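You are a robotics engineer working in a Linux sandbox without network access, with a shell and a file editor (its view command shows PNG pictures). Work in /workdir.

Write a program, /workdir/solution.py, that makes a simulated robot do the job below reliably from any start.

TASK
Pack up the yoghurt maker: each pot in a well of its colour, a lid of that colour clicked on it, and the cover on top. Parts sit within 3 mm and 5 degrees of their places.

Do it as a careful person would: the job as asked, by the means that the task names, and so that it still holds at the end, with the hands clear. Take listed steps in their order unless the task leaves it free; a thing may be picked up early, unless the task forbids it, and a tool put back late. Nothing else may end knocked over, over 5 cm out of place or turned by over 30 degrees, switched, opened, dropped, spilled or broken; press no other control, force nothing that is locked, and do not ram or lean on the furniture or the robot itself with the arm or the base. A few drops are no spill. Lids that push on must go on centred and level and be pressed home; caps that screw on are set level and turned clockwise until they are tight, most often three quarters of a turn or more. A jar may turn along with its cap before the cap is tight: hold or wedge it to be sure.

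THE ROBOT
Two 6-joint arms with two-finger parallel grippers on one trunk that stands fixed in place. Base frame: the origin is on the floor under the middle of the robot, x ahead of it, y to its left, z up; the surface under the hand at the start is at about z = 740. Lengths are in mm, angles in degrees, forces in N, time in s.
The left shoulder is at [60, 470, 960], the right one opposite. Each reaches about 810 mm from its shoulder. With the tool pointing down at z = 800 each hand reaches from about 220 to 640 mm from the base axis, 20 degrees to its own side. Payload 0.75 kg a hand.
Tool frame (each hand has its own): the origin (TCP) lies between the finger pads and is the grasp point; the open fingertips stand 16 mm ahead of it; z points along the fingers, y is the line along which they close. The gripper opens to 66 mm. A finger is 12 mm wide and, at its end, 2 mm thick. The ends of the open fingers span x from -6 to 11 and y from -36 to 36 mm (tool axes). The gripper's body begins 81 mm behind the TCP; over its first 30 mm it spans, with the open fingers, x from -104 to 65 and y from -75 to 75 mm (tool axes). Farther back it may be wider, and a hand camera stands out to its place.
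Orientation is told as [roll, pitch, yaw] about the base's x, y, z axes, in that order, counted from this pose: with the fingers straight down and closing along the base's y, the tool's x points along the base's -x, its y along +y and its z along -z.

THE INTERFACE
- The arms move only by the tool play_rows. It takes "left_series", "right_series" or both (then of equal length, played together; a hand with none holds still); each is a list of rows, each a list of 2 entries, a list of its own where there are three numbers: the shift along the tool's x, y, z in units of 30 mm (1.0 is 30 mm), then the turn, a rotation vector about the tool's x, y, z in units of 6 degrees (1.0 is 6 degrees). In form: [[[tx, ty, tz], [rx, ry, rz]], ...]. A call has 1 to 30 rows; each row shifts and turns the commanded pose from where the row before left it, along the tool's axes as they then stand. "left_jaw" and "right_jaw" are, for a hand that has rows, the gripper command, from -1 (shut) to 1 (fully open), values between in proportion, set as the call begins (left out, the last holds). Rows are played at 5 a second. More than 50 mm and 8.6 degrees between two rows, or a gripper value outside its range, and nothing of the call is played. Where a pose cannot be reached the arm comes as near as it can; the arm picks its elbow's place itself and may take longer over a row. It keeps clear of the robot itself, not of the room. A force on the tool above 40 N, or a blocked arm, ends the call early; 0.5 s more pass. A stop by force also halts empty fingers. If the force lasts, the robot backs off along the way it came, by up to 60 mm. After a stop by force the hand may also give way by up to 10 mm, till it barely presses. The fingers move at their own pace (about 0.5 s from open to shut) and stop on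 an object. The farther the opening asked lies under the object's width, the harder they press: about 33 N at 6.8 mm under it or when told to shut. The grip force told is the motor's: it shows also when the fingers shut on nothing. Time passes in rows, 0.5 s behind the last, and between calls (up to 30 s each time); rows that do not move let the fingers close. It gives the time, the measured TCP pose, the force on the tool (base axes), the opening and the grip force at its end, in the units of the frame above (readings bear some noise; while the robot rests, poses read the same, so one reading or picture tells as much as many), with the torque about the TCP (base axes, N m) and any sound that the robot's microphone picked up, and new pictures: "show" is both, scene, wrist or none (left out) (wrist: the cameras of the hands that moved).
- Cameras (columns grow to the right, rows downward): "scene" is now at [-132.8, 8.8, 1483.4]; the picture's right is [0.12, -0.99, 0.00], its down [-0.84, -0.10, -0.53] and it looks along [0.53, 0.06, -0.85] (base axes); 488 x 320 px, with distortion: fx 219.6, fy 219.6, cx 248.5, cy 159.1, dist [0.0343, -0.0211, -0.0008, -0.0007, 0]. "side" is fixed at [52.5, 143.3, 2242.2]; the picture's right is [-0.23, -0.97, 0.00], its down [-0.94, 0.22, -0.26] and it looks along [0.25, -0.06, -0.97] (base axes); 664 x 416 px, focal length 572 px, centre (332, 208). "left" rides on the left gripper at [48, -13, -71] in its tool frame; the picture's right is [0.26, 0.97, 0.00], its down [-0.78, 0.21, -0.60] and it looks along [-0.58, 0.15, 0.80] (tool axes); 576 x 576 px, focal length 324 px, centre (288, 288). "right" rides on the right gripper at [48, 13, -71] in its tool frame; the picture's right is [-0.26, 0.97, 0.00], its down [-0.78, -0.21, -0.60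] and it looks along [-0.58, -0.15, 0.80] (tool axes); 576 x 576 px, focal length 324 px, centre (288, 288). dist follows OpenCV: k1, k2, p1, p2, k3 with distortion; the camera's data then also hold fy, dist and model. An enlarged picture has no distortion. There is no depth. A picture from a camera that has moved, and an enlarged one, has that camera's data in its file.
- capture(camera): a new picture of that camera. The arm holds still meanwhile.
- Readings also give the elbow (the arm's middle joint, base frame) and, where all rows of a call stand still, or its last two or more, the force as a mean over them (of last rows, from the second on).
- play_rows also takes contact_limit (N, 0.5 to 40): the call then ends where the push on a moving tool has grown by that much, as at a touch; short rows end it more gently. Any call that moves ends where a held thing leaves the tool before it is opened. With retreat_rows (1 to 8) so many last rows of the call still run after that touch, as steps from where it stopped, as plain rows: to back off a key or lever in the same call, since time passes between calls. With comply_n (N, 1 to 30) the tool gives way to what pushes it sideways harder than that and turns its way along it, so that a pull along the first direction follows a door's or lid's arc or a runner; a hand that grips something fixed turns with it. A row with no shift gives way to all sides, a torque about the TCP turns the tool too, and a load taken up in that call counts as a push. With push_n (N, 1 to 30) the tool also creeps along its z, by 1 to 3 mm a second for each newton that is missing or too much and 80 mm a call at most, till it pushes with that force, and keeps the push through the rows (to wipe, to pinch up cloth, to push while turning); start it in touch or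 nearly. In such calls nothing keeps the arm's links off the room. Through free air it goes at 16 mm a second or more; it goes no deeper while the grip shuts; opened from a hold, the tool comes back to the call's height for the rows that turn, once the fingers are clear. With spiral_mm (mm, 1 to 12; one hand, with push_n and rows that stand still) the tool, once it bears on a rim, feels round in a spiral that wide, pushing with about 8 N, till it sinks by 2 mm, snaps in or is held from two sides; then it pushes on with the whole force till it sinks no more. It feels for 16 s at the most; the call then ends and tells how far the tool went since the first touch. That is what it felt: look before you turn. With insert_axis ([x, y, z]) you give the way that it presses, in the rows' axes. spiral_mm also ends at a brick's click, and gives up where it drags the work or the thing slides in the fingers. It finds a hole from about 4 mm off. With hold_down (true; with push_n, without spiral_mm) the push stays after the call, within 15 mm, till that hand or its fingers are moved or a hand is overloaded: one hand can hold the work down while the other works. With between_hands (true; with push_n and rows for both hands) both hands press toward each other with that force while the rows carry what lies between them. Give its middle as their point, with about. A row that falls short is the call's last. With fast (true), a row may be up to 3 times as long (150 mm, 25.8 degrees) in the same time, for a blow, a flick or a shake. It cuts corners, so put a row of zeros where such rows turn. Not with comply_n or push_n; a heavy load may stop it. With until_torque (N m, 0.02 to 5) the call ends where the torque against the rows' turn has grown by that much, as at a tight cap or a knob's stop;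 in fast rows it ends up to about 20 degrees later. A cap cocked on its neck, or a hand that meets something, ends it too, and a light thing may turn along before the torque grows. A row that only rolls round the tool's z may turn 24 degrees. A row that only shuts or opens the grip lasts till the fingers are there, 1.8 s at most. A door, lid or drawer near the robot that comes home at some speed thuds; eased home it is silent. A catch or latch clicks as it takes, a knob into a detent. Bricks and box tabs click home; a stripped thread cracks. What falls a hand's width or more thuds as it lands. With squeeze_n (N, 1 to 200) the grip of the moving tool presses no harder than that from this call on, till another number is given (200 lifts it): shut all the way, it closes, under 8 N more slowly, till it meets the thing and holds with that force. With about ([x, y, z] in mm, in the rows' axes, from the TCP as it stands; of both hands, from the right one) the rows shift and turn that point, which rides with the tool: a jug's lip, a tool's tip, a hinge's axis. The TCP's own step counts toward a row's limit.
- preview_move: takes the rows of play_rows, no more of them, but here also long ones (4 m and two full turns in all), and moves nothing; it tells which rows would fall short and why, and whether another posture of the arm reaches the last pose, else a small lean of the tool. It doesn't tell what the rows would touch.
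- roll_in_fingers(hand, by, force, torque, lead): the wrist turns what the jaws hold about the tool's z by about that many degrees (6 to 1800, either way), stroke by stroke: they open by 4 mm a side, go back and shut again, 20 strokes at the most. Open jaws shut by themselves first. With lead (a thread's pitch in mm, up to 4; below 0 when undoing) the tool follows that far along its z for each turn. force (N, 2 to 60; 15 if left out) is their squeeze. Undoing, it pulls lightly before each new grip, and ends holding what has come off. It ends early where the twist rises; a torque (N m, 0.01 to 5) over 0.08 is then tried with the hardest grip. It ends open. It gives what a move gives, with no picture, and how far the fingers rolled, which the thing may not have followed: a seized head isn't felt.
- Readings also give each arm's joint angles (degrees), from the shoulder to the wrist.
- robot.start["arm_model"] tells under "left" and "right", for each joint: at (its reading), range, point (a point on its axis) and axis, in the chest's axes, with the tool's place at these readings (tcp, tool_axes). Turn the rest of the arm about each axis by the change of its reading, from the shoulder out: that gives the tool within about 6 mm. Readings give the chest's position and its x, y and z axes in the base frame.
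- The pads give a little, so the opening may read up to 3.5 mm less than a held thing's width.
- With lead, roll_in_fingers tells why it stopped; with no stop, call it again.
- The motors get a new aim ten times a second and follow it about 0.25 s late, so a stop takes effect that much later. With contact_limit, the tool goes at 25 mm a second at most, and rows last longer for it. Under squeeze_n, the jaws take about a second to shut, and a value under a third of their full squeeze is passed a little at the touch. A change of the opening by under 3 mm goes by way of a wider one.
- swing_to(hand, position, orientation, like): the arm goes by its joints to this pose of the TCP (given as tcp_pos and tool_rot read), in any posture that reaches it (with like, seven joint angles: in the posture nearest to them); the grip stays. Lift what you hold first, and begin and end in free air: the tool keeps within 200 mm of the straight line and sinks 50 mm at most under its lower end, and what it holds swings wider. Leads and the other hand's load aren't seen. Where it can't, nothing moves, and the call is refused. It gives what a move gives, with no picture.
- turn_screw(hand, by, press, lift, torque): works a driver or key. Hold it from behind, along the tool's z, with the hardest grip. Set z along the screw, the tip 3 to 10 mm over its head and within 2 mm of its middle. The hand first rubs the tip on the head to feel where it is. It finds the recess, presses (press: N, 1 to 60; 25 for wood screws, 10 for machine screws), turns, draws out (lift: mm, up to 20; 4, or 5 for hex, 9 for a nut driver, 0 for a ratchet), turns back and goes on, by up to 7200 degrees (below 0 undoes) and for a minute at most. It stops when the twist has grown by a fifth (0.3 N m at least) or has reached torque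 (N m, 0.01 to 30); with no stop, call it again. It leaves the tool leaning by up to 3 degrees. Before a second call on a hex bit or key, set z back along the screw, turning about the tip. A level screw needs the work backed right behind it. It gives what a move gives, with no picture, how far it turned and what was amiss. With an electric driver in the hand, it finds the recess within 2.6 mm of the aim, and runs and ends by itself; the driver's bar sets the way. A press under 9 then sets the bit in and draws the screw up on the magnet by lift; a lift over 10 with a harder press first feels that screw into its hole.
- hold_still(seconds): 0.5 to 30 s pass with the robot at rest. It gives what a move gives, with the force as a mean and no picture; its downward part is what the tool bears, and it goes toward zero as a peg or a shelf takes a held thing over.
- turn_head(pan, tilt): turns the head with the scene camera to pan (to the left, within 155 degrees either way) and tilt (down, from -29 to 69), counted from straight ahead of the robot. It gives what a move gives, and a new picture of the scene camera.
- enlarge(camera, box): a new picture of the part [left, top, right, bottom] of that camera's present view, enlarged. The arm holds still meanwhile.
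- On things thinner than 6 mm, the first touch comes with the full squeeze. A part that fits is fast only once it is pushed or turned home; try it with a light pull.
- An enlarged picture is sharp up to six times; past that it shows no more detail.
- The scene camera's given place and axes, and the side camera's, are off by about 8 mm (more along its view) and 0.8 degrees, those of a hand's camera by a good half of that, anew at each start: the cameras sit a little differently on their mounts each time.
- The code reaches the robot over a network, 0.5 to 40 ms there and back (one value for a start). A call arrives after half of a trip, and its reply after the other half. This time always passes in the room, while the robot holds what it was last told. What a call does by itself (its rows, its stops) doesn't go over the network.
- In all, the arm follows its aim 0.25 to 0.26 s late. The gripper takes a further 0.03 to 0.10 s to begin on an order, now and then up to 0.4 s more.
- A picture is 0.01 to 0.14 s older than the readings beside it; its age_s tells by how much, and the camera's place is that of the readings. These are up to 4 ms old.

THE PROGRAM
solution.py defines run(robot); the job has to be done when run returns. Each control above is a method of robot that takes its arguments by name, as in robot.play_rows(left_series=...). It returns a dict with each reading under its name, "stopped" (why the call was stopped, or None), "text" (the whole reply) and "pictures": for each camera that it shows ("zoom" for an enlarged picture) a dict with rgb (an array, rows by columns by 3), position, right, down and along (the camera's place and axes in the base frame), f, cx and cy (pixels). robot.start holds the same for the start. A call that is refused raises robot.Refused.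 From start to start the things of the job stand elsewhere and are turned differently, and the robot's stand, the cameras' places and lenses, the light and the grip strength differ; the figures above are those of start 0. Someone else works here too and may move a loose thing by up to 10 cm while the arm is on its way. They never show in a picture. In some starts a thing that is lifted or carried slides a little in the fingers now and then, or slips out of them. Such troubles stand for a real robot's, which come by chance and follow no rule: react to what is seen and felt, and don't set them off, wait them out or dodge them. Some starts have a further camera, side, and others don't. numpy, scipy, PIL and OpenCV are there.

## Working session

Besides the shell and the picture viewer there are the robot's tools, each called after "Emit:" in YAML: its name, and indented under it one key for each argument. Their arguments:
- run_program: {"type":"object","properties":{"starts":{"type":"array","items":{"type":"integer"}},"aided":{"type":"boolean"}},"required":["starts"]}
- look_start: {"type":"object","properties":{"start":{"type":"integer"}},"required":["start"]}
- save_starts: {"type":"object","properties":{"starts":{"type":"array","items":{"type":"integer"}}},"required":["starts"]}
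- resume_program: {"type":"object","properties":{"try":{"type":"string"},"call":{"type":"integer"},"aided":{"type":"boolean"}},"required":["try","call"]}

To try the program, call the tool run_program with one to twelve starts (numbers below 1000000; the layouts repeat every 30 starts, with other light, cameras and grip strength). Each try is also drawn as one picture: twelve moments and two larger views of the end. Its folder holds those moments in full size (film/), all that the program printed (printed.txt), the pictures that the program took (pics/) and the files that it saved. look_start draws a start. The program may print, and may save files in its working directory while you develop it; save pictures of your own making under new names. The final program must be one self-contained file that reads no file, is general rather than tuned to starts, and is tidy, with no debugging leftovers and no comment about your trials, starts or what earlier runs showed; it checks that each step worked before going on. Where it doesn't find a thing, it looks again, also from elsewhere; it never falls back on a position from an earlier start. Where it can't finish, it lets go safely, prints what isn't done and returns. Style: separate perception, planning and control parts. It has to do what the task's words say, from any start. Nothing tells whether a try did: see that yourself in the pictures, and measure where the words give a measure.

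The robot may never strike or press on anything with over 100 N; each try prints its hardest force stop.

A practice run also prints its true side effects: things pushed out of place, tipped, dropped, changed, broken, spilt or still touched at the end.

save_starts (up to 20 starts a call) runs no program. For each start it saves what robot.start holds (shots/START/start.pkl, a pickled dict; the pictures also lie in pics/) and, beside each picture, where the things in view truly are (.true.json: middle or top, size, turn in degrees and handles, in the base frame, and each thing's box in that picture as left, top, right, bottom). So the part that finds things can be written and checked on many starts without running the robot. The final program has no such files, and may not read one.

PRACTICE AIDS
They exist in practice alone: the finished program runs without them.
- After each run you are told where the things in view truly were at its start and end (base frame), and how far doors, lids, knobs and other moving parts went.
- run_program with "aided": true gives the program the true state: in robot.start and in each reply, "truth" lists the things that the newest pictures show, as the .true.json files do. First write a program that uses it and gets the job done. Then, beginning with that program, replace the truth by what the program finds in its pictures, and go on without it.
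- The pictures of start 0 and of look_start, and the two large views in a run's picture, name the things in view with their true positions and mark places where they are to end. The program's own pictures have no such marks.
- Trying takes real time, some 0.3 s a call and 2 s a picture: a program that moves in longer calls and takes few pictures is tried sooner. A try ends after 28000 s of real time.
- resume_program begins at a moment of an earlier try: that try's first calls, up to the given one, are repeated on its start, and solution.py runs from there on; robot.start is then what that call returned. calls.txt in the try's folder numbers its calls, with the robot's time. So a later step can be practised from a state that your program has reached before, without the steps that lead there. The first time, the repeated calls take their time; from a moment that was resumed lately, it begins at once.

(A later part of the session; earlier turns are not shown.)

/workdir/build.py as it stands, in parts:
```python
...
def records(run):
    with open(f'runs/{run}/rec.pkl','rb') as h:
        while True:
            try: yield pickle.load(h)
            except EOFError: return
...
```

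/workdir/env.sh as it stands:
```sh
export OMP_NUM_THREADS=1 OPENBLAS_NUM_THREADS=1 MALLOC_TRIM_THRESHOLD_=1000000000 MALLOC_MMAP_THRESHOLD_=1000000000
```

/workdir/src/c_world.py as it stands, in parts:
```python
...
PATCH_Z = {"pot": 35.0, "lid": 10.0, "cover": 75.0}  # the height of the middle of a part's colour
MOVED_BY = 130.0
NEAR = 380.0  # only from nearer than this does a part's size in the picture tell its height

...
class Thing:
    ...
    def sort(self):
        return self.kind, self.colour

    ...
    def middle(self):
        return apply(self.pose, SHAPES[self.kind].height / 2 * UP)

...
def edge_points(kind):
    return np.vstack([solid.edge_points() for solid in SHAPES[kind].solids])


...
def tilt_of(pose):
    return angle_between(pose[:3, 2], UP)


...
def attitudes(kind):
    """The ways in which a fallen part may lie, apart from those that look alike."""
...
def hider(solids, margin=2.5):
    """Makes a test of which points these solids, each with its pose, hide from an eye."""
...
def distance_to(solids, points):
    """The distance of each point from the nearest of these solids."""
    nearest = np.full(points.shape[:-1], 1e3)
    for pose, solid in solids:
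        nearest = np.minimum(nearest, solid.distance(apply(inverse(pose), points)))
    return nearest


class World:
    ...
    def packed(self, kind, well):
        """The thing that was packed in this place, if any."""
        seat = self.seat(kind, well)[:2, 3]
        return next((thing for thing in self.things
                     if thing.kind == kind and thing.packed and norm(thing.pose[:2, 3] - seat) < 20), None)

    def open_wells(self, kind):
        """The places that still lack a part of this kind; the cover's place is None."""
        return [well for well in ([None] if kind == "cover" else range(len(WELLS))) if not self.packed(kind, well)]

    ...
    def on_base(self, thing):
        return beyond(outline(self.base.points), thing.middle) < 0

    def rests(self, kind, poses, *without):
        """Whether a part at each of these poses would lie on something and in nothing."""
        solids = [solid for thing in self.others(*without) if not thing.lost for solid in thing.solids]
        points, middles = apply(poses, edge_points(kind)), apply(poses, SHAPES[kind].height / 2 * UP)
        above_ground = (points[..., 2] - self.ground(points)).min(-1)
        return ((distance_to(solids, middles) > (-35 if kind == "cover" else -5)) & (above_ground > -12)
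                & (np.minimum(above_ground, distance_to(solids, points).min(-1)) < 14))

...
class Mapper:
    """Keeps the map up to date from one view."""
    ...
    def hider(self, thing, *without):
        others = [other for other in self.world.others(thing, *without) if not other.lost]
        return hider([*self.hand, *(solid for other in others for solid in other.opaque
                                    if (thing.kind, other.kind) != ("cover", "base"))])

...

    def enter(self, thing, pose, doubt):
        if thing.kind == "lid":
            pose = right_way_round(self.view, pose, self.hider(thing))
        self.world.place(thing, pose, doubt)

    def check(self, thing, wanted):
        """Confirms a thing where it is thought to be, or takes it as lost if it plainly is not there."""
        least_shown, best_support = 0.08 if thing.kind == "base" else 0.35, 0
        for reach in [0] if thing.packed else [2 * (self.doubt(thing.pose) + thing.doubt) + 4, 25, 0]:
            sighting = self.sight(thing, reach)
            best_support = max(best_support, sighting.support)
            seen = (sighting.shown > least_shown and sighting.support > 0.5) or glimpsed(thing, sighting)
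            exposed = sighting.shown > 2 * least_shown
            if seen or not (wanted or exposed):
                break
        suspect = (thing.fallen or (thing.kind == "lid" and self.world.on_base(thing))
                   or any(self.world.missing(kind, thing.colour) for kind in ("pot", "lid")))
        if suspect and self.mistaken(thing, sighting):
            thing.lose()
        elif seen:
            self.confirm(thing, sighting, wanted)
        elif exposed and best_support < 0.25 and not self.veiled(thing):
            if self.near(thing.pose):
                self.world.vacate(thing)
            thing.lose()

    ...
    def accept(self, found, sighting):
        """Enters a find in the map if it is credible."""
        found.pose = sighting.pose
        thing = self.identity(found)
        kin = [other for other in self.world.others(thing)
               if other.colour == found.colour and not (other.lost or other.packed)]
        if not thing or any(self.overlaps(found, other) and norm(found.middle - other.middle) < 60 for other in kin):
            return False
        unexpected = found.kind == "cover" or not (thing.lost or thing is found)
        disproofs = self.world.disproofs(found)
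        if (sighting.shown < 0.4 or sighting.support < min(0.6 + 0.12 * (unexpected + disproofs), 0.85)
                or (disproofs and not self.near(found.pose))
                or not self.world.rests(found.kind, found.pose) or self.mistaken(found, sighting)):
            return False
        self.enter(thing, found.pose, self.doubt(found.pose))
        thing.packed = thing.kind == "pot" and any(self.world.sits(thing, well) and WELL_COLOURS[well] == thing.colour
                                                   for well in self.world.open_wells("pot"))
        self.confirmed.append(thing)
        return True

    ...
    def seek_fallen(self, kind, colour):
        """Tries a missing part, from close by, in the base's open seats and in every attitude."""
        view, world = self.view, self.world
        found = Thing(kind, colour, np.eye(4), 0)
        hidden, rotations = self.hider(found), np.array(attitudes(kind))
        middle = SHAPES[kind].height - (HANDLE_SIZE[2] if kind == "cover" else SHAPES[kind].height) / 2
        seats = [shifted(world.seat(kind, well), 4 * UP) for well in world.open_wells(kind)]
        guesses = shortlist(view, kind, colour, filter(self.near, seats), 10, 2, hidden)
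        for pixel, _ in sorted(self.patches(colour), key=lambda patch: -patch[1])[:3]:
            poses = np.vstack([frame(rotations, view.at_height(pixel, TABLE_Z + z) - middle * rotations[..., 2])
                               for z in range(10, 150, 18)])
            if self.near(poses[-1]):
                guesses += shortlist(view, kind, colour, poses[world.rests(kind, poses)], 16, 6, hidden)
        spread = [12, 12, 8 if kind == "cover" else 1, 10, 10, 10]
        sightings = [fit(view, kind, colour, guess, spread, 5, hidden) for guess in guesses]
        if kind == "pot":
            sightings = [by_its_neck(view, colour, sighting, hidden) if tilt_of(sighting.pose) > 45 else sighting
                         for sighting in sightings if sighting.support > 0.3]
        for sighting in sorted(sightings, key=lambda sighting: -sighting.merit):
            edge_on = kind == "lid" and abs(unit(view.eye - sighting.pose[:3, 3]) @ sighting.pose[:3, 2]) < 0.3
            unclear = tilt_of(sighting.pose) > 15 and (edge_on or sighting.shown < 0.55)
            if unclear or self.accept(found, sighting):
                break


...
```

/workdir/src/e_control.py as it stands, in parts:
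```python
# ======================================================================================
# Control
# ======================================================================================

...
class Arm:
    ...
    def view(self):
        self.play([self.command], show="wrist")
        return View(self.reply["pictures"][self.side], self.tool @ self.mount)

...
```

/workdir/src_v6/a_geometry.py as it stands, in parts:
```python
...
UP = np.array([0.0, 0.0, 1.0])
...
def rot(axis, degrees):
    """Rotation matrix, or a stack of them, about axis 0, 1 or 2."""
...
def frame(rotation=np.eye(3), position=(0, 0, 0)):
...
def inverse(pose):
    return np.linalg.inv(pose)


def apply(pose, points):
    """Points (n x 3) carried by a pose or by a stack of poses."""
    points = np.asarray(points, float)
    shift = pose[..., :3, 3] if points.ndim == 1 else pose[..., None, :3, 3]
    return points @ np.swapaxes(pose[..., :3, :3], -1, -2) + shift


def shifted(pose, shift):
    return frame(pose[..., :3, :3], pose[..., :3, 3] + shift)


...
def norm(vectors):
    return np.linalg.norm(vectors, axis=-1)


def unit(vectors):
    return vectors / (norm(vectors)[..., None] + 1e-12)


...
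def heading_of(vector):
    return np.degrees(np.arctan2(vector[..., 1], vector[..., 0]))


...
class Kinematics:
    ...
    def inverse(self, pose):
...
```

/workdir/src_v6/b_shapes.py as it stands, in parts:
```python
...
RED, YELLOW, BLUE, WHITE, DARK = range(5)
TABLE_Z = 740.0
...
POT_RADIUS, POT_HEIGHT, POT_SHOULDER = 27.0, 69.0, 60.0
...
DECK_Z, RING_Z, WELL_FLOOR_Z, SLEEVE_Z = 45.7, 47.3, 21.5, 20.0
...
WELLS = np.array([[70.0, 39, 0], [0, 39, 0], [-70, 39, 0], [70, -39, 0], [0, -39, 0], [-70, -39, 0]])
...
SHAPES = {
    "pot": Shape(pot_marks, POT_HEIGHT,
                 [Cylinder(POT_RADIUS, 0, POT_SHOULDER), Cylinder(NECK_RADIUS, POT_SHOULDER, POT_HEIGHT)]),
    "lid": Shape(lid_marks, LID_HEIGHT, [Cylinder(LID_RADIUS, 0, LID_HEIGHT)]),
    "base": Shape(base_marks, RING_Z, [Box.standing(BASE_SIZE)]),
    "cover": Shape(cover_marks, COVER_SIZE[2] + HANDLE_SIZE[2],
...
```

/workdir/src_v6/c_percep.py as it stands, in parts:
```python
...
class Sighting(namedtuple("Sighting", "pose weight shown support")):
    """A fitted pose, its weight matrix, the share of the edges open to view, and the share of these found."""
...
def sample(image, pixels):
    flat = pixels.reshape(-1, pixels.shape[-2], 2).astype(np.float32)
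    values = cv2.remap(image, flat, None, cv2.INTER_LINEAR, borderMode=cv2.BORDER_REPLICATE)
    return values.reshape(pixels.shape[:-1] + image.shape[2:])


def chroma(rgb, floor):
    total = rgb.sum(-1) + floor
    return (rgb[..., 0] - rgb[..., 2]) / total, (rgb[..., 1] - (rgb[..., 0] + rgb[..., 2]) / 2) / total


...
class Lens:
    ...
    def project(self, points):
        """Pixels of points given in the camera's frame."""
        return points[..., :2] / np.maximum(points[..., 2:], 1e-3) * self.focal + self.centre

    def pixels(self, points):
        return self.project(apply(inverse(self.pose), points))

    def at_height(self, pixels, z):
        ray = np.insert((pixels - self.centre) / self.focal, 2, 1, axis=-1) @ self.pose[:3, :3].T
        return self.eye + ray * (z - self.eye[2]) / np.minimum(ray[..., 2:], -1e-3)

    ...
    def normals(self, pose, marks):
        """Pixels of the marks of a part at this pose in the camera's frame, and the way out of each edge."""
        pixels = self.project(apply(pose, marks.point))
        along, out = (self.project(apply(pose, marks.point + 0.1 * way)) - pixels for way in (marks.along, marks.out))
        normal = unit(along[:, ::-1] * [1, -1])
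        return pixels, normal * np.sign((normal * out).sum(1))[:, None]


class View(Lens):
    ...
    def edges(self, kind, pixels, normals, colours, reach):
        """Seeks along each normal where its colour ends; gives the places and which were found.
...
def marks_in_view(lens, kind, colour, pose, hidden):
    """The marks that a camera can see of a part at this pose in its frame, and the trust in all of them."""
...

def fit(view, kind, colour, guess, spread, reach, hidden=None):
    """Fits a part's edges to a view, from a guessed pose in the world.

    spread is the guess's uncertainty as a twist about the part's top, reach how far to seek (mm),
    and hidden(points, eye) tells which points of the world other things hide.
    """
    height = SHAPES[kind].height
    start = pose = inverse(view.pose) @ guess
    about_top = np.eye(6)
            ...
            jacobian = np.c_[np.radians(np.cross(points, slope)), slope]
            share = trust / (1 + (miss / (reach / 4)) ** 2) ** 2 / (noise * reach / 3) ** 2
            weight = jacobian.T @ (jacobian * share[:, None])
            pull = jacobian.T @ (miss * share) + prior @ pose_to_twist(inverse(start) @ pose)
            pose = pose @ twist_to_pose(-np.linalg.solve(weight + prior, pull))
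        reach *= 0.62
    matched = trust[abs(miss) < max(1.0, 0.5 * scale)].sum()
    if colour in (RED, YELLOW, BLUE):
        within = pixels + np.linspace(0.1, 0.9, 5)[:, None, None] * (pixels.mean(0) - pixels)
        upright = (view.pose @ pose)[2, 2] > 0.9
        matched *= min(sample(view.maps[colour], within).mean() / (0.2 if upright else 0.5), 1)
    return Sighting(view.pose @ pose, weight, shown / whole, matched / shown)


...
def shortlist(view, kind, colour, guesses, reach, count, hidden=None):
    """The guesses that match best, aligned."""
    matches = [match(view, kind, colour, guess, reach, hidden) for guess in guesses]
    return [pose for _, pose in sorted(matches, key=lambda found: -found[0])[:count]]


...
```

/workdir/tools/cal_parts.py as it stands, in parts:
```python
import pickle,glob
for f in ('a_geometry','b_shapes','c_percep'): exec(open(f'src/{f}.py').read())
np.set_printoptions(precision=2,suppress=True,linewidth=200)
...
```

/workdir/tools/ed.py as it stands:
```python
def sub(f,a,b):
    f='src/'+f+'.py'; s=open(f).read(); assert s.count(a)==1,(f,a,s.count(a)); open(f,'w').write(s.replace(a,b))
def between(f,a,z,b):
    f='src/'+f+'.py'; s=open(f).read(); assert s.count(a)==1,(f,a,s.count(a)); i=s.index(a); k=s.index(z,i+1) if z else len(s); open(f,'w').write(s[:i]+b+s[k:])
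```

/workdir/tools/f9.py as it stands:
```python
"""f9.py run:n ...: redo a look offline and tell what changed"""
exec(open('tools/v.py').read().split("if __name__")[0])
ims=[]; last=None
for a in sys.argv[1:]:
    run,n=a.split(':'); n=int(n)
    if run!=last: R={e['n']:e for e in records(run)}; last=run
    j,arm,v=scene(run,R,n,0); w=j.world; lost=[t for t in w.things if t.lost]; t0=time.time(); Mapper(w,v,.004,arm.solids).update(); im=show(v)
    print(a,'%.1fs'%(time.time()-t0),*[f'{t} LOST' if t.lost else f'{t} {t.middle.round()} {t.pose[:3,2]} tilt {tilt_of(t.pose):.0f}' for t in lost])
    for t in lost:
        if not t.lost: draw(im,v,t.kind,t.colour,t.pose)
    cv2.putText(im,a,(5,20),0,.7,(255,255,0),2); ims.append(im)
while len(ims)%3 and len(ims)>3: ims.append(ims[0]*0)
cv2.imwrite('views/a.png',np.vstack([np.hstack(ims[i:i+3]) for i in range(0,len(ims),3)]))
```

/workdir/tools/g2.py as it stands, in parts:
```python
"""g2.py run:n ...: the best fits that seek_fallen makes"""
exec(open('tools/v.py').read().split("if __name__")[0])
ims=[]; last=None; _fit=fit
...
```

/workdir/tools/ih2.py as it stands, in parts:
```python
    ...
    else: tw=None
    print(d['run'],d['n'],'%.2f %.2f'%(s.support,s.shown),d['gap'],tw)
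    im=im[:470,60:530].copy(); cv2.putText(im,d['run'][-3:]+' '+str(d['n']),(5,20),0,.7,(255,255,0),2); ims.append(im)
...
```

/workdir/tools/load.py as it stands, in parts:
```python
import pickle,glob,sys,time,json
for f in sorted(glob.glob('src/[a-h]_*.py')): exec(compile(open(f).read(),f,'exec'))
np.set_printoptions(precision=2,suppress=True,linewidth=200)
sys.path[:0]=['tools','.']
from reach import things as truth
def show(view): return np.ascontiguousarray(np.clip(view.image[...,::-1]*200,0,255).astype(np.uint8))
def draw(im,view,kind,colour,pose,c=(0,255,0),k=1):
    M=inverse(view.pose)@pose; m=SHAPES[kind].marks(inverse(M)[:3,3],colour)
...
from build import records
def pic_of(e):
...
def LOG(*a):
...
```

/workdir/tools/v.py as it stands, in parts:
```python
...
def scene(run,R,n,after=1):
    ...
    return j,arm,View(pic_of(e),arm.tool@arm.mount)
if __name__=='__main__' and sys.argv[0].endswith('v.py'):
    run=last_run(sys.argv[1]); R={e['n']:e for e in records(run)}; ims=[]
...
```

View /workdir/views/a.png

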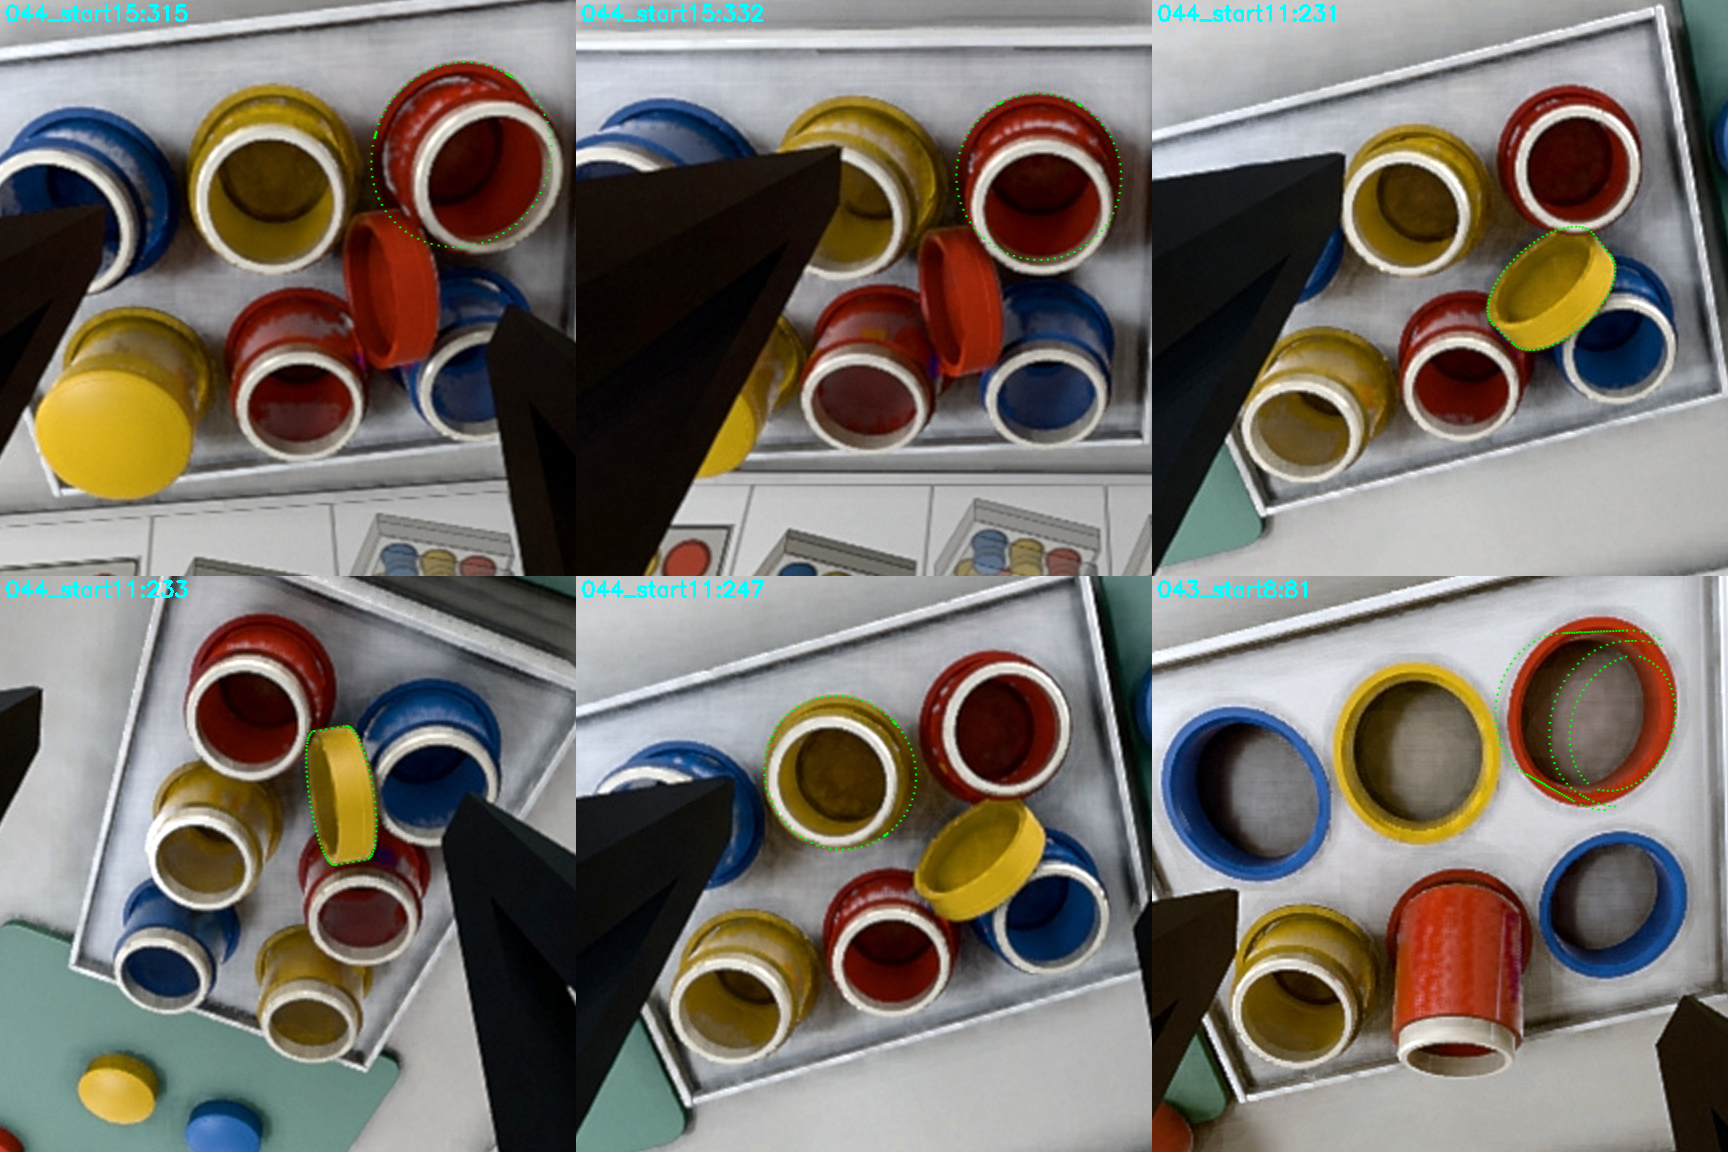

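```bash
cd /workdir && . ./env.sh && python - <<'E'
exec(open('tools/ed.py').read())
sub('c_world','''MOVED_BY = 130.0
''','''LODGED_Z = RING_Z + 22  # the least height of the middle of a pot or lid that is stuck aslant in the base
MOVED_BY = 130.0
''')
sub('c_world','''    def rests(self, kind''','''    def lodged(self, thing):
        return thing.kind != "cover" and 20 < tilt_of(thing.pose) < 160 and self.on_base(thing)

    def lodgings(self, kind):
        """Poses in which a dropped part may stick in the base: a pot cocked in a well, a lid on edge among pots."""
        places = {"pot": WELLS[self.open_wells("pot")], "lid": (WELLS[[0, 2]] + WELLS[4]) / 2}.get(kind, [])
        return [self.base.pose @ frame(rotation, place + (LODGED_Z + 2) * UP - rotation[:, 2] * SHAPES[kind].height / 2)
                for place in places for rotation in attitudes(kind) if -0.4 < rotation[2, 2] < 0.99]

    def intrusion(self, kind, pose):
        """How deep a part at this pose would reach into those that are packed."""
        solids = [solid for thing in self.things if thing.packed for solid in thing.solids]
        return max(-distance_to(solids, apply(pose, edge_points(kind))).min(), 0)

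    def rests(self, kind''')
sub('c_world','''        guesses = shortlist(view, kind, colour, filter(self.near, seats), 10, 2, hidden)
''','''        guesses = shortlist(view, kind, colour, filter(self.near, seats), 10, 2, hidden)
        guesses += shortlist(view, kind, colour, filter(self.near, world.lodgings(kind)), 14, 5, hidden)
''')
between('c_world','''        for sighting in sorted(sightings, key=lambda sighting: -sighting.merit):''','''

# ======''','''        for sighting in sorted(sightings, key=lambda each: 0.02 * world.intrusion(kind, each.pose) - each.merit):
            found.pose = sighting.pose
            edge_on = kind == "lid" and abs(unit(view.eye - found.middle) @ found.pose[:3, 2]) < 0.3
            unclear = tilt_of(found.pose) > 15 and (edge_on or sighting.shown < 0.55)
            if (unclear and not (world.lodged(found) and sighting.support > 0.75)) or self.accept(found, sighting):
                break
''')
sub('c_world','''    def enter(self, thing, pose, doubt):
''','''    def least_shown(self, thing):
        """The share of a thing's edges that must be open to view for a sighting to count."""
        return 0.08 if thing.kind == "base" else 0.25 if self.world.lodged(thing) else 0.35

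    def enter(self, thing, pose, doubt):
        seen, least = Thing(*thing.sort, pose, 0), TABLE_Z + LODGED_Z
        if thing.kind == "pot" and self.world.lodged(seen) and seen.middle[2] < least:
            pose = shifted(pose, self.view.at_height(self.view.pixels(seen.middle), least) - seen.middle)
''')
sub('c_world','least_shown, best_support = 0.08 if thing.kind == "base" else 0.35, 0','least_shown, best_support = self.least_shown(thing), 0')
sub('c_world','''        if (sighting.shown < 0.4 or sighting.support < min(0.6 + 0.12 * (unexpected + disproofs), 0.85)
''','''        if (sighting.shown < self.least_shown(found) + 0.05
                or sighting.support < min(0.6 + 0.12 * (unexpected + disproofs), 0.85)
''')
E
python tools/g2.py 044_start15:315 044_start15:332 044_start11:231  043_start8:81 043_start3:126 043_start5:214; python tools/f9.py 044_start15:332 044_start11:231 044_start11:233 044_start11:247 043_start8:81 043_start3:126 043_start5:214 043_start5:216 043_start6:118
```

```text
044_start15:315 LOST [(array([321., 250.]), 1950), (array([175., 405.]), 417), (array([270., 420.]), 419), (array([241., 434.]), 368), (array([145., 437.]), 538)] 2.6s
    [538. 290. 821.] [-0.01 -0.17  0.99] shown 0.60 support 0.78
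    [827.  31. 753.] [ 0.14 -0.17  0.98] shown 1.00 support 0.58
    [583. 262. 817.] [-0.2  -0.96  0.21] shown 0.14 support 0.92
044_start15:332 found [(array([240., 283.]), 1360), (array([192., 439.]), 434), (array([161., 452.]), 385)] 2.6s
    [535. 298. 817.] [-0.14 -0.01  0.99] shown 0.62 support 0.96
    [582. 261. 815.] [-0.17 -0.88  0.44] shown 0.35 support 0.86
    [585. 260. 811.] [-0.17 -0.87  0.47] shown 0.26 support 0.86
044_start11:231 found [(array([280., 278.]), 2604), (array([244., 506.]), 463), (array([155., 509.]), 465), (array([219., 524.]), 367), (array([129., 545.]), 575)] 2.5s
    [460. 272. 817.] [-0.87 -0.41  0.28] shown 0.55 support 1.00
    [460. 272. 816.] [-0.87 -0.41  0.28] shown 0.54 support 1.00
    [460. 272. 816.] [-0.86 -0.41  0.29] shown 0.54 support 1.00
043_start8:81 LOST [(array([214., 422.]), 432), (array([297., 425.]), 440)] 4.4s
    [563. 223. 807.] [ 0.77 -0.22  0.59] shown 0.95 support 0.54
    [556. 234. 810.] [-0.04 -0.93 -0.37] shown 0.91 support 0.49
    [550. 223. 816.] [ 0.46  0.83 -0.32] shown 0.91 support 0.46
043_start3:126 found [(array([277., 269.]), 679), (array([213., 410.]), 367), (array([299., 414.]), 389), (array([191., 441.]), 473)] 7.3s
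    [528. 227. 800.] [ 0.8  -0.4   0.45] shown 0.86 support 0.77
    [519. 227. 821.] [ 0.78 -0.38  0.49] shown 1.00 support 0.69
    [519. 226. 821.] [ 0.78 -0.38  0.5 ] shown 1.00 support 0.68
043_start5:214 LOST [(array([336., 306.]), 357), (array([358., 514.]), 424), (array([279., 530.]), 405), (array([340., 537.]), 352), (array([268., 567.]), 449)] 3.5s
    [441. 156. 810.] [0.61 0.02 0.79] shown 0.99 support 0.52
    [438. 160. 807.] [0.98 0.18 0.03] shown 0.86 support 0.52
    [437. 153. 812.] [1.   0.07 0.03] shown 0.88 support 0.44
044_start15:332 2.4s red lid [583. 262. 813.] [-0.13 -0.91  0.38] tilt 67
044_start11:231 2.7s yellow lid [460. 272. 817.] [ 0.87  0.41 -0.28] tilt 106
044_start11:233 1.9s yellow lid [460. 273. 817.] [-0.87 -0.4   0.29] tilt 73
044_start11:247 2.7s yellow lid [460. 272. 817.] [-0.87 -0.41  0.27] tilt 74
043_start8:81 4.7s red pot LOST
043_start3:126 8.0s red pot [525. 228. 809.] [ 0.8  -0.4   0.45] tilt 63
043_start5:214 4.2s red pot LOST
043_start5:216 4.3s red pot LOST
043_start6:118 7.6s red pot [429. 201. 809.] [-0.33  0.78  0.53] tilt 58
```

```bash
cd /workdir && . ./env.sh && cat > /tmp/x.py <<'E'
exec(open('tools/v.py').read().split("if __name__")[0])
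ims=[]
for run,n,m in (('043_start8',81,[563,223,807]),('043_start5',214,[441,156,810]),('043_start5',216,[441,156,810]),('043_start3',126,[525,228,809])):
    R={e['n']:e for e in records(run)}; j,arm,v=scene(run,R,n,0); c=v.pixels(np.array(m,float)).astype(int)
    s=np.s_[c[1]-60:c[1]+60,c[0]-60:c[0]+60]; a=show(v)[s]; b=np.uint8(v.maps[RED][s]*255)[...,None].repeat(3,2)
    ims.append(cv2.resize(np.vstack([a,b]),None,fx=3,fy=3))
    for dx in (-15,-8,0,8): p=v.image[c[1]-2:c[1]+3,c[0]+dx-2:c[0]+dx+3].mean((0,1)); print(run,p,np.round(chroma(p,.12),2),pic_of(R[n])['rgb'][c[1],c[0]+dx])
cv2.imwrite('views/a.png',np.hstack(ims))
E
python /tmp/x.py
```

```text
043_start8 [0.91 0.28 0.14] [ 0.53 -0.17] [142  40  15]
043_start8 [0.95 0.3  0.16] [ 0.52 -0.16] [152  47  25]
043_start8 [0.91 0.36 0.26] [ 0.39 -0.13] [138  47  28]
043_start8 [0.82 0.22 0.05] [ 0.63 -0.18] [127  29   4]
043_start5 [0.93 0.27 0.12] [ 0.57 -0.18] [140  40  17]
043_start5 [0.97 0.26 0.07] [ 0.63 -0.18] [145  36   7]
043_start5 [1.02 0.36 0.22] [ 0.47 -0.15] [156  51  30]
043_start5 [1.02 0.31 0.16] [ 0.53 -0.17] [155  45  20]
043_start5 [0.91 0.23 0.05] [ 0.66 -0.19] [148  35   5]
043_start5 [0.91 0.23 0.05] [ 0.66 -0.19] [151  33   7]
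043_start5 [0.68 0.37 0.27] [ 0.28 -0.08] [91 32 16]
043_start5 [1.01 1.   0.95] [0.02 0.01] [167 150 130]
043_start3 [0.99 0.45 0.38] [ 0.32 -0.12] [166  71  53]
043_start3 [0.95 0.35 0.24] [ 0.43 -0.15] [159  52  32]
043_start3 [0.89 0.25 0.1 ] [ 0.58 -0.18] [150  40  15]
043_start3 [0.84 0.27 0.13] [ 0.52 -0.16] [141  42  19]
```

View /workdir/views/a.png

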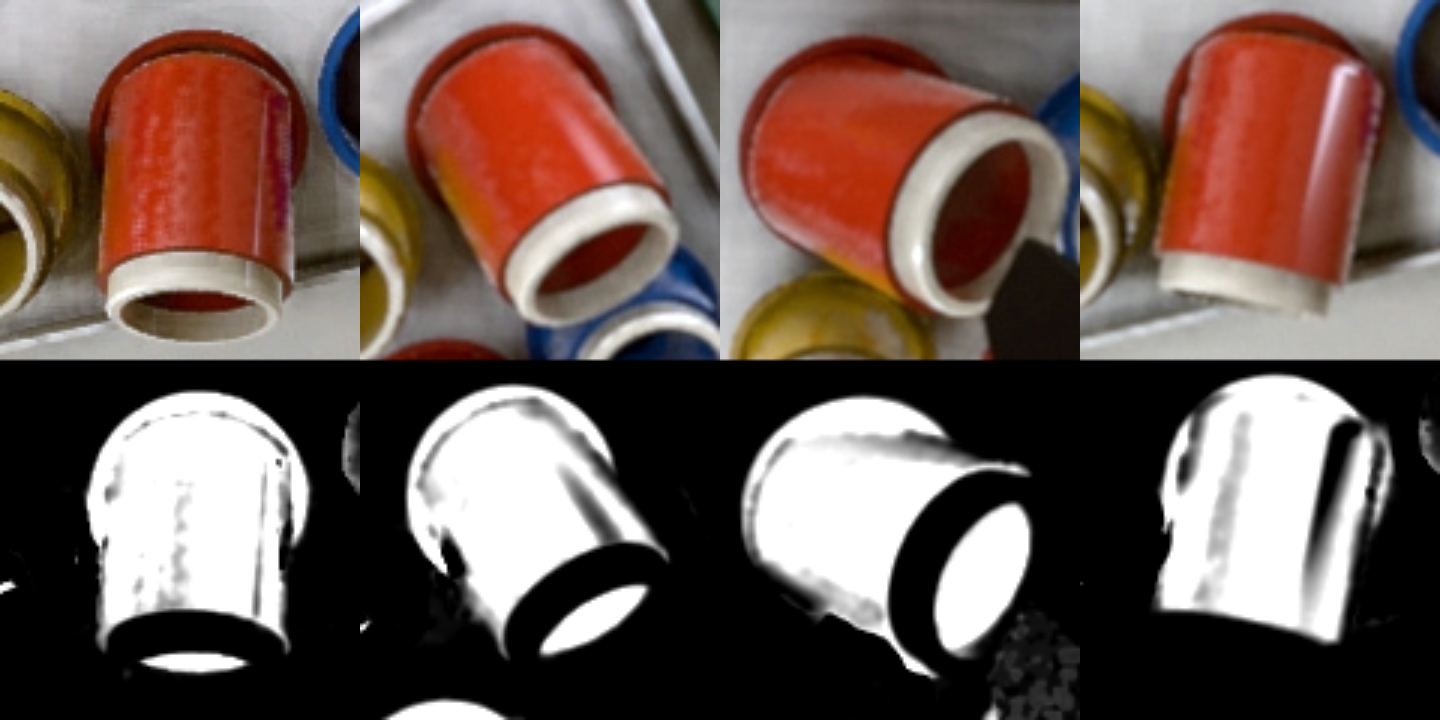

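```bash
cd /workdir && . ./env.sh && cat > tools/g3.py <<'E'
"""g3.py run:n ...: the best fits of seek_fallen, mark by mark"""
exec(open('tools/v.py').read().split("if __name__")[0])
ims=[]; _fit=fit
for a in sys.argv[1:]:
    run,n=a.split(':'); n=int(n); R={e['n']:e for e in records(run)}
    j,arm,v=scene(run,R,n,0); w=j.world; t=[t for t in w.things if t.lost][0]; F=[]
    def fit(*x):
        s=_fit(*x); x[1]==t.kind and F.append(s); return s
    m=Mapper(w,v,.004,arm.solids); hid=m.hider(t); m.seek_fallen(*t.sort); F.sort(key=lambda s:-s.merit); s=F[0]; col=[]
    for s in (s,_fit(v,*t.sort,s.pose,[12,12,1,10,10,10],3,hid)):
        mid=Thing(*t.sort,s.pose,0).middle; c=v.pixels(mid).astype(int)-55; im=cv2.resize(show(v)[c[1]:c[1]+110,c[0]:c[0]+110],None,fx=4,fy=4,interpolation=cv2.INTER_CUBIC)
        pose=inverse(v.pose)@s.pose; marks,_=marks_in_view(v,*t.sort,pose,hid); px,no=v.normals(pose,marks); e,f=v.edges(t.kind,px,no,marks.colour,3)
        for p,q,ok,tr in zip(px,e,f,marks.trust): cv2.circle(im,tuple(((p-c+.5)*4).astype(int)),2 if tr>.5 else 1,(0,255,0) if ok and norm(p-q)<1 else (255,255,0) if ok else (255,0,0),-1)
        print(a,t.lost,mid.round(),s.pose[:3,2],'%.2f %.2f'%s[2:],'elev %.2f'%unit(inverse(pose)[:3,3]-69*UP)[2]); col.append(im)
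    ims.append(np.vstack(col))
cv2.imwrite('views/a.png',np.hstack(ims))
E
python tools/g3.py 043_start8:81 043_start5:214 043_start5:216 043_start3:126
```

```text
043_start8:81 True [563. 223. 807.] [ 0.77 -0.22  0.59] 0.95 0.54 elev 0.14
043_start8:81 True [563. 223. 807.] [ 0.78 -0.21  0.59] 0.95 0.54 elev 0.14
043_start5:214 True [441. 156. 810.] [0.61 0.02 0.79] 0.99 0.52 elev 0.45
043_start5:214 True [441. 156. 810.] [0.61 0.02 0.79] 0.99 0.50 elev 0.45
043_start5:216 True [440. 156. 810.] [0.6  0.02 0.8 ] 0.81 0.48 elev 0.62
043_start5:216 True [440. 156. 810.] [0.61 0.02 0.8 ] 0.81 0.48 elev 0.62
043_start3:126 False [528. 227. 800.] [ 0.8  -0.4   0.45] 0.86 0.77 elev 0.02
043_start3:126 False [528. 227. 800.] [ 0.8  -0.4   0.45] 0.86 0.76 elev 0.02
```

View /workdir/views/a.png

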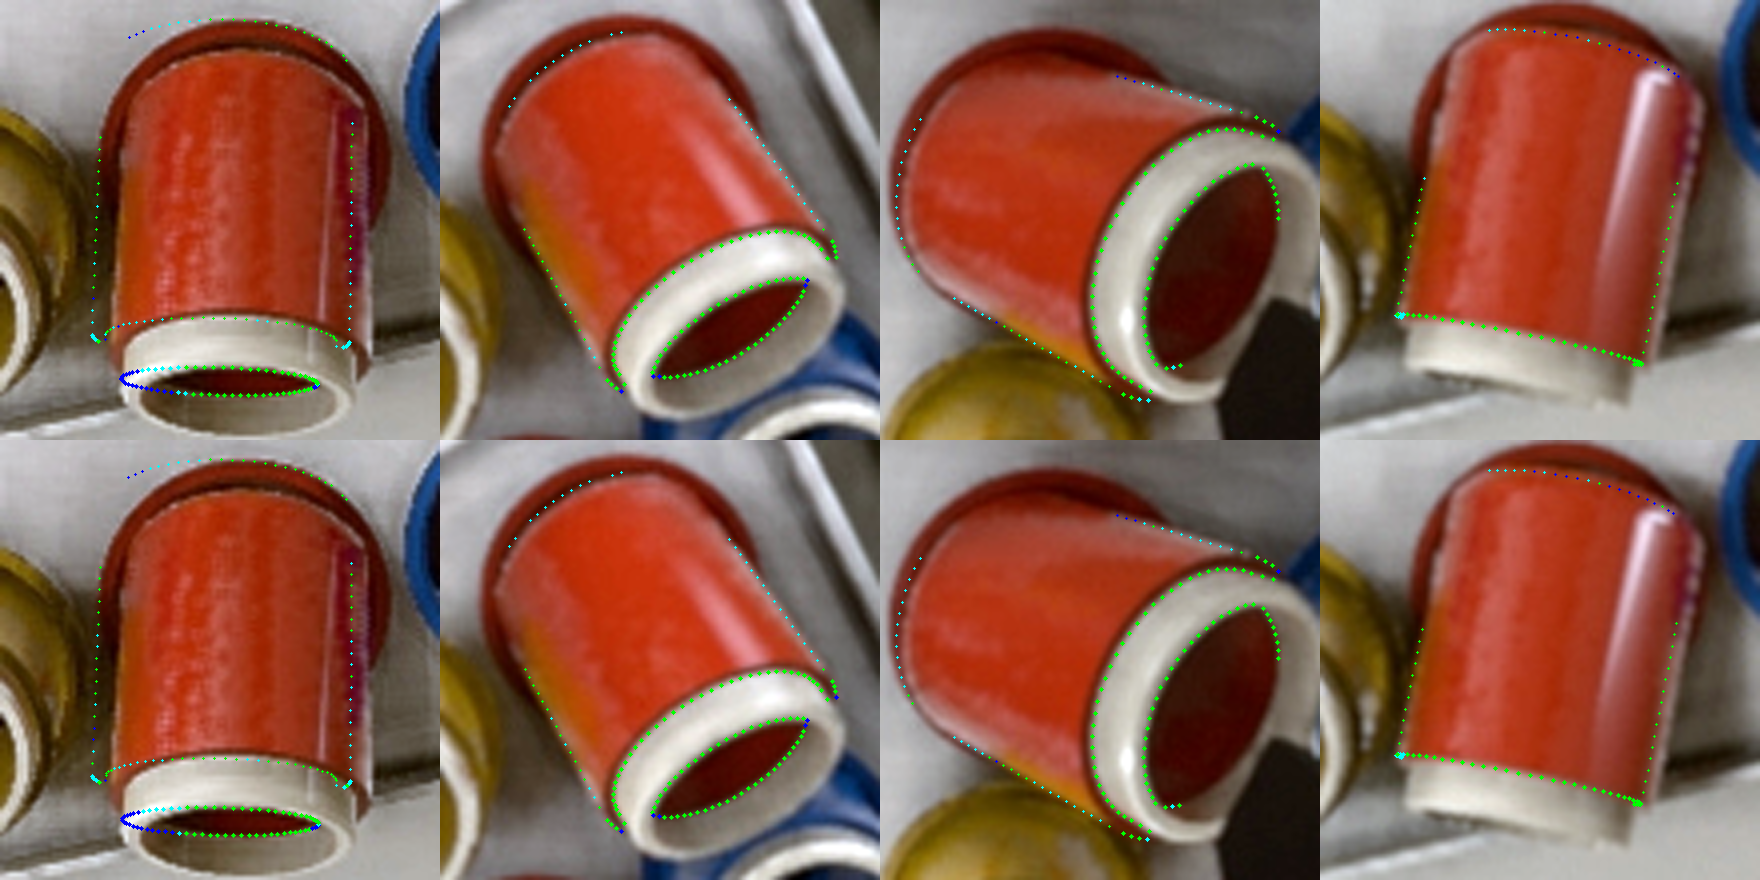

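```bash
cd /workdir && . ./env.sh && python - <<'E'
exec(open('tools/ed.py').read())
between('c_percep','''        within = pixels + np.linspace''','''    return Sighting(view.pose @ pose, weight''','''        matched *= filled(view, kind, colour, pose, pixels)
''')
sub('c_percep','''def fit(view,''','''def filled(view, kind, colour, pose, edge):
    """From 0 to 1: whether enough of a part's colour shows within its edge. A fallen part has to show more."""
    fallen, eye = (view.pose @ pose)[2, 2] < 0.9, inverse(pose)[:3, 3]
    within = edge + np.linspace(0.1, 0.9, 5)[:, None, None] * (edge.mean(0) - edge)
    if kind == "pot" and fallen:
        if abs(unit(eye)[2]) > 0.75:
            fallen = False
        else:
            wall = POT_RADIUS * rot(2, heading_of(eye) + np.linspace(-60, 60, 9))[..., 0]
            within = view.project(apply(pose, wall + np.linspace(8, 54, 5)[:, None, None] * UP))
    return min(sample(view.maps[colour], within).mean() / (0.5 if fallen else 0.2), 1)


def fit(view,''')
sub('c_world','world.lodgings(kind)), 14, 5, hidden)','world.lodgings(kind)), 14, 12, hidden)')
E
python tools/g3.py 043_start8:81 043_start5:214 043_start5:216 044_start15:315
```

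```text
043_start8:81 False [570. 226. 809.] [ 0.63 -0.2   0.75] 0.99 0.93 elev 0.34
043_start8:81 False [570. 226. 808.] [ 0.63 -0.2   0.75] 0.99 0.93 elev 0.34
043_start5:214 False [441. 156. 810.] [0.61 0.02 0.79] 0.99 0.94 elev 0.45
043_start5:214 False [441. 156. 810.] [0.61 0.02 0.79] 0.99 0.93 elev 0.45
043_start5:216 False [440. 156. 810.] [0.61 0.02 0.8 ] 0.81 0.95 elev 0.62
043_start5:216 False [440. 156. 810.] [0.61 0.02 0.8 ] 0.81 0.95 elev 0.62
044_start15:315 True [538. 290. 821.] [-0.01 -0.17  0.99] 0.60 0.78 elev 0.96
044_start15:315 True [538. 290. 819.] [-0.02 -0.21  0.98] 0.56 0.91 elev 0.97
```

```bash
cd /workdir && . ./env.sh && python - <<'E'
exec(open('tools/ed.py').read())
between('c_percep','''    fallen, eye = (view''','''def fit(view,''','''    eye = inverse(pose)[:3, 3]
    fallen = (view.pose @ pose)[2, 2] < 0.9 and not (kind == "pot" and unit(eye)[2] > 0.75)
    within = edge + np.linspace(0.1, 0.9, 5)[:, None, None] * (edge.mean(0) - edge)
    if kind == "pot" and fallen and unit(eye)[2] > -0.5:
        wall = POT_RADIUS * rot(2, heading_of(eye) + np.linspace(-60, 60, 9))[..., 0]
        within = view.project(apply(pose, wall + np.linspace(8, 54, 5)[:, None, None] * UP))
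    return min(sample(view.maps[colour], within).mean() / (0.5 if fallen else 0.2), 1)


''')
E
OUT=a timeout 500 python tools/f3.py 042_start1 042_start12 > /tmp/a.txt 2>&1 & OUT=b timeout 500 python tools/f3.py 042_start4 042_start7 > /tmp/b.txt 2>&1; wait; cat /tmp/a.txt /tmp/b.txt | cut -c1-170
```

```text
start1 103 far end 0.18 shown 1.00 dist 312 3.8s [116. 131.   6.] tilt 19
start1 120 miss end 0.30 shown 0.98 dist 234 4.3s  
start12 104 bad end 0.34 shown 0.81 dist 260 3.9s [15. -6. -5.] tilt 93
{'far': 1, 'ok': 32, 'miss': 1, 'bad': 1}
start4 118 miss end -0.36 shown 0.91 dist 205 5.6s  
start7 98 miss end -0.28 shown 0.42 dist 269 1.8s  
start7 104 rev end 0.46 shown 0.02 dist 353 2.9s [17. -0. -3.] tilt 93
start7 128 miss end 0.44 shown 0.41 dist 253 3.7s  
{'ok': 26, 'miss': 3, 'rev': 1}
```

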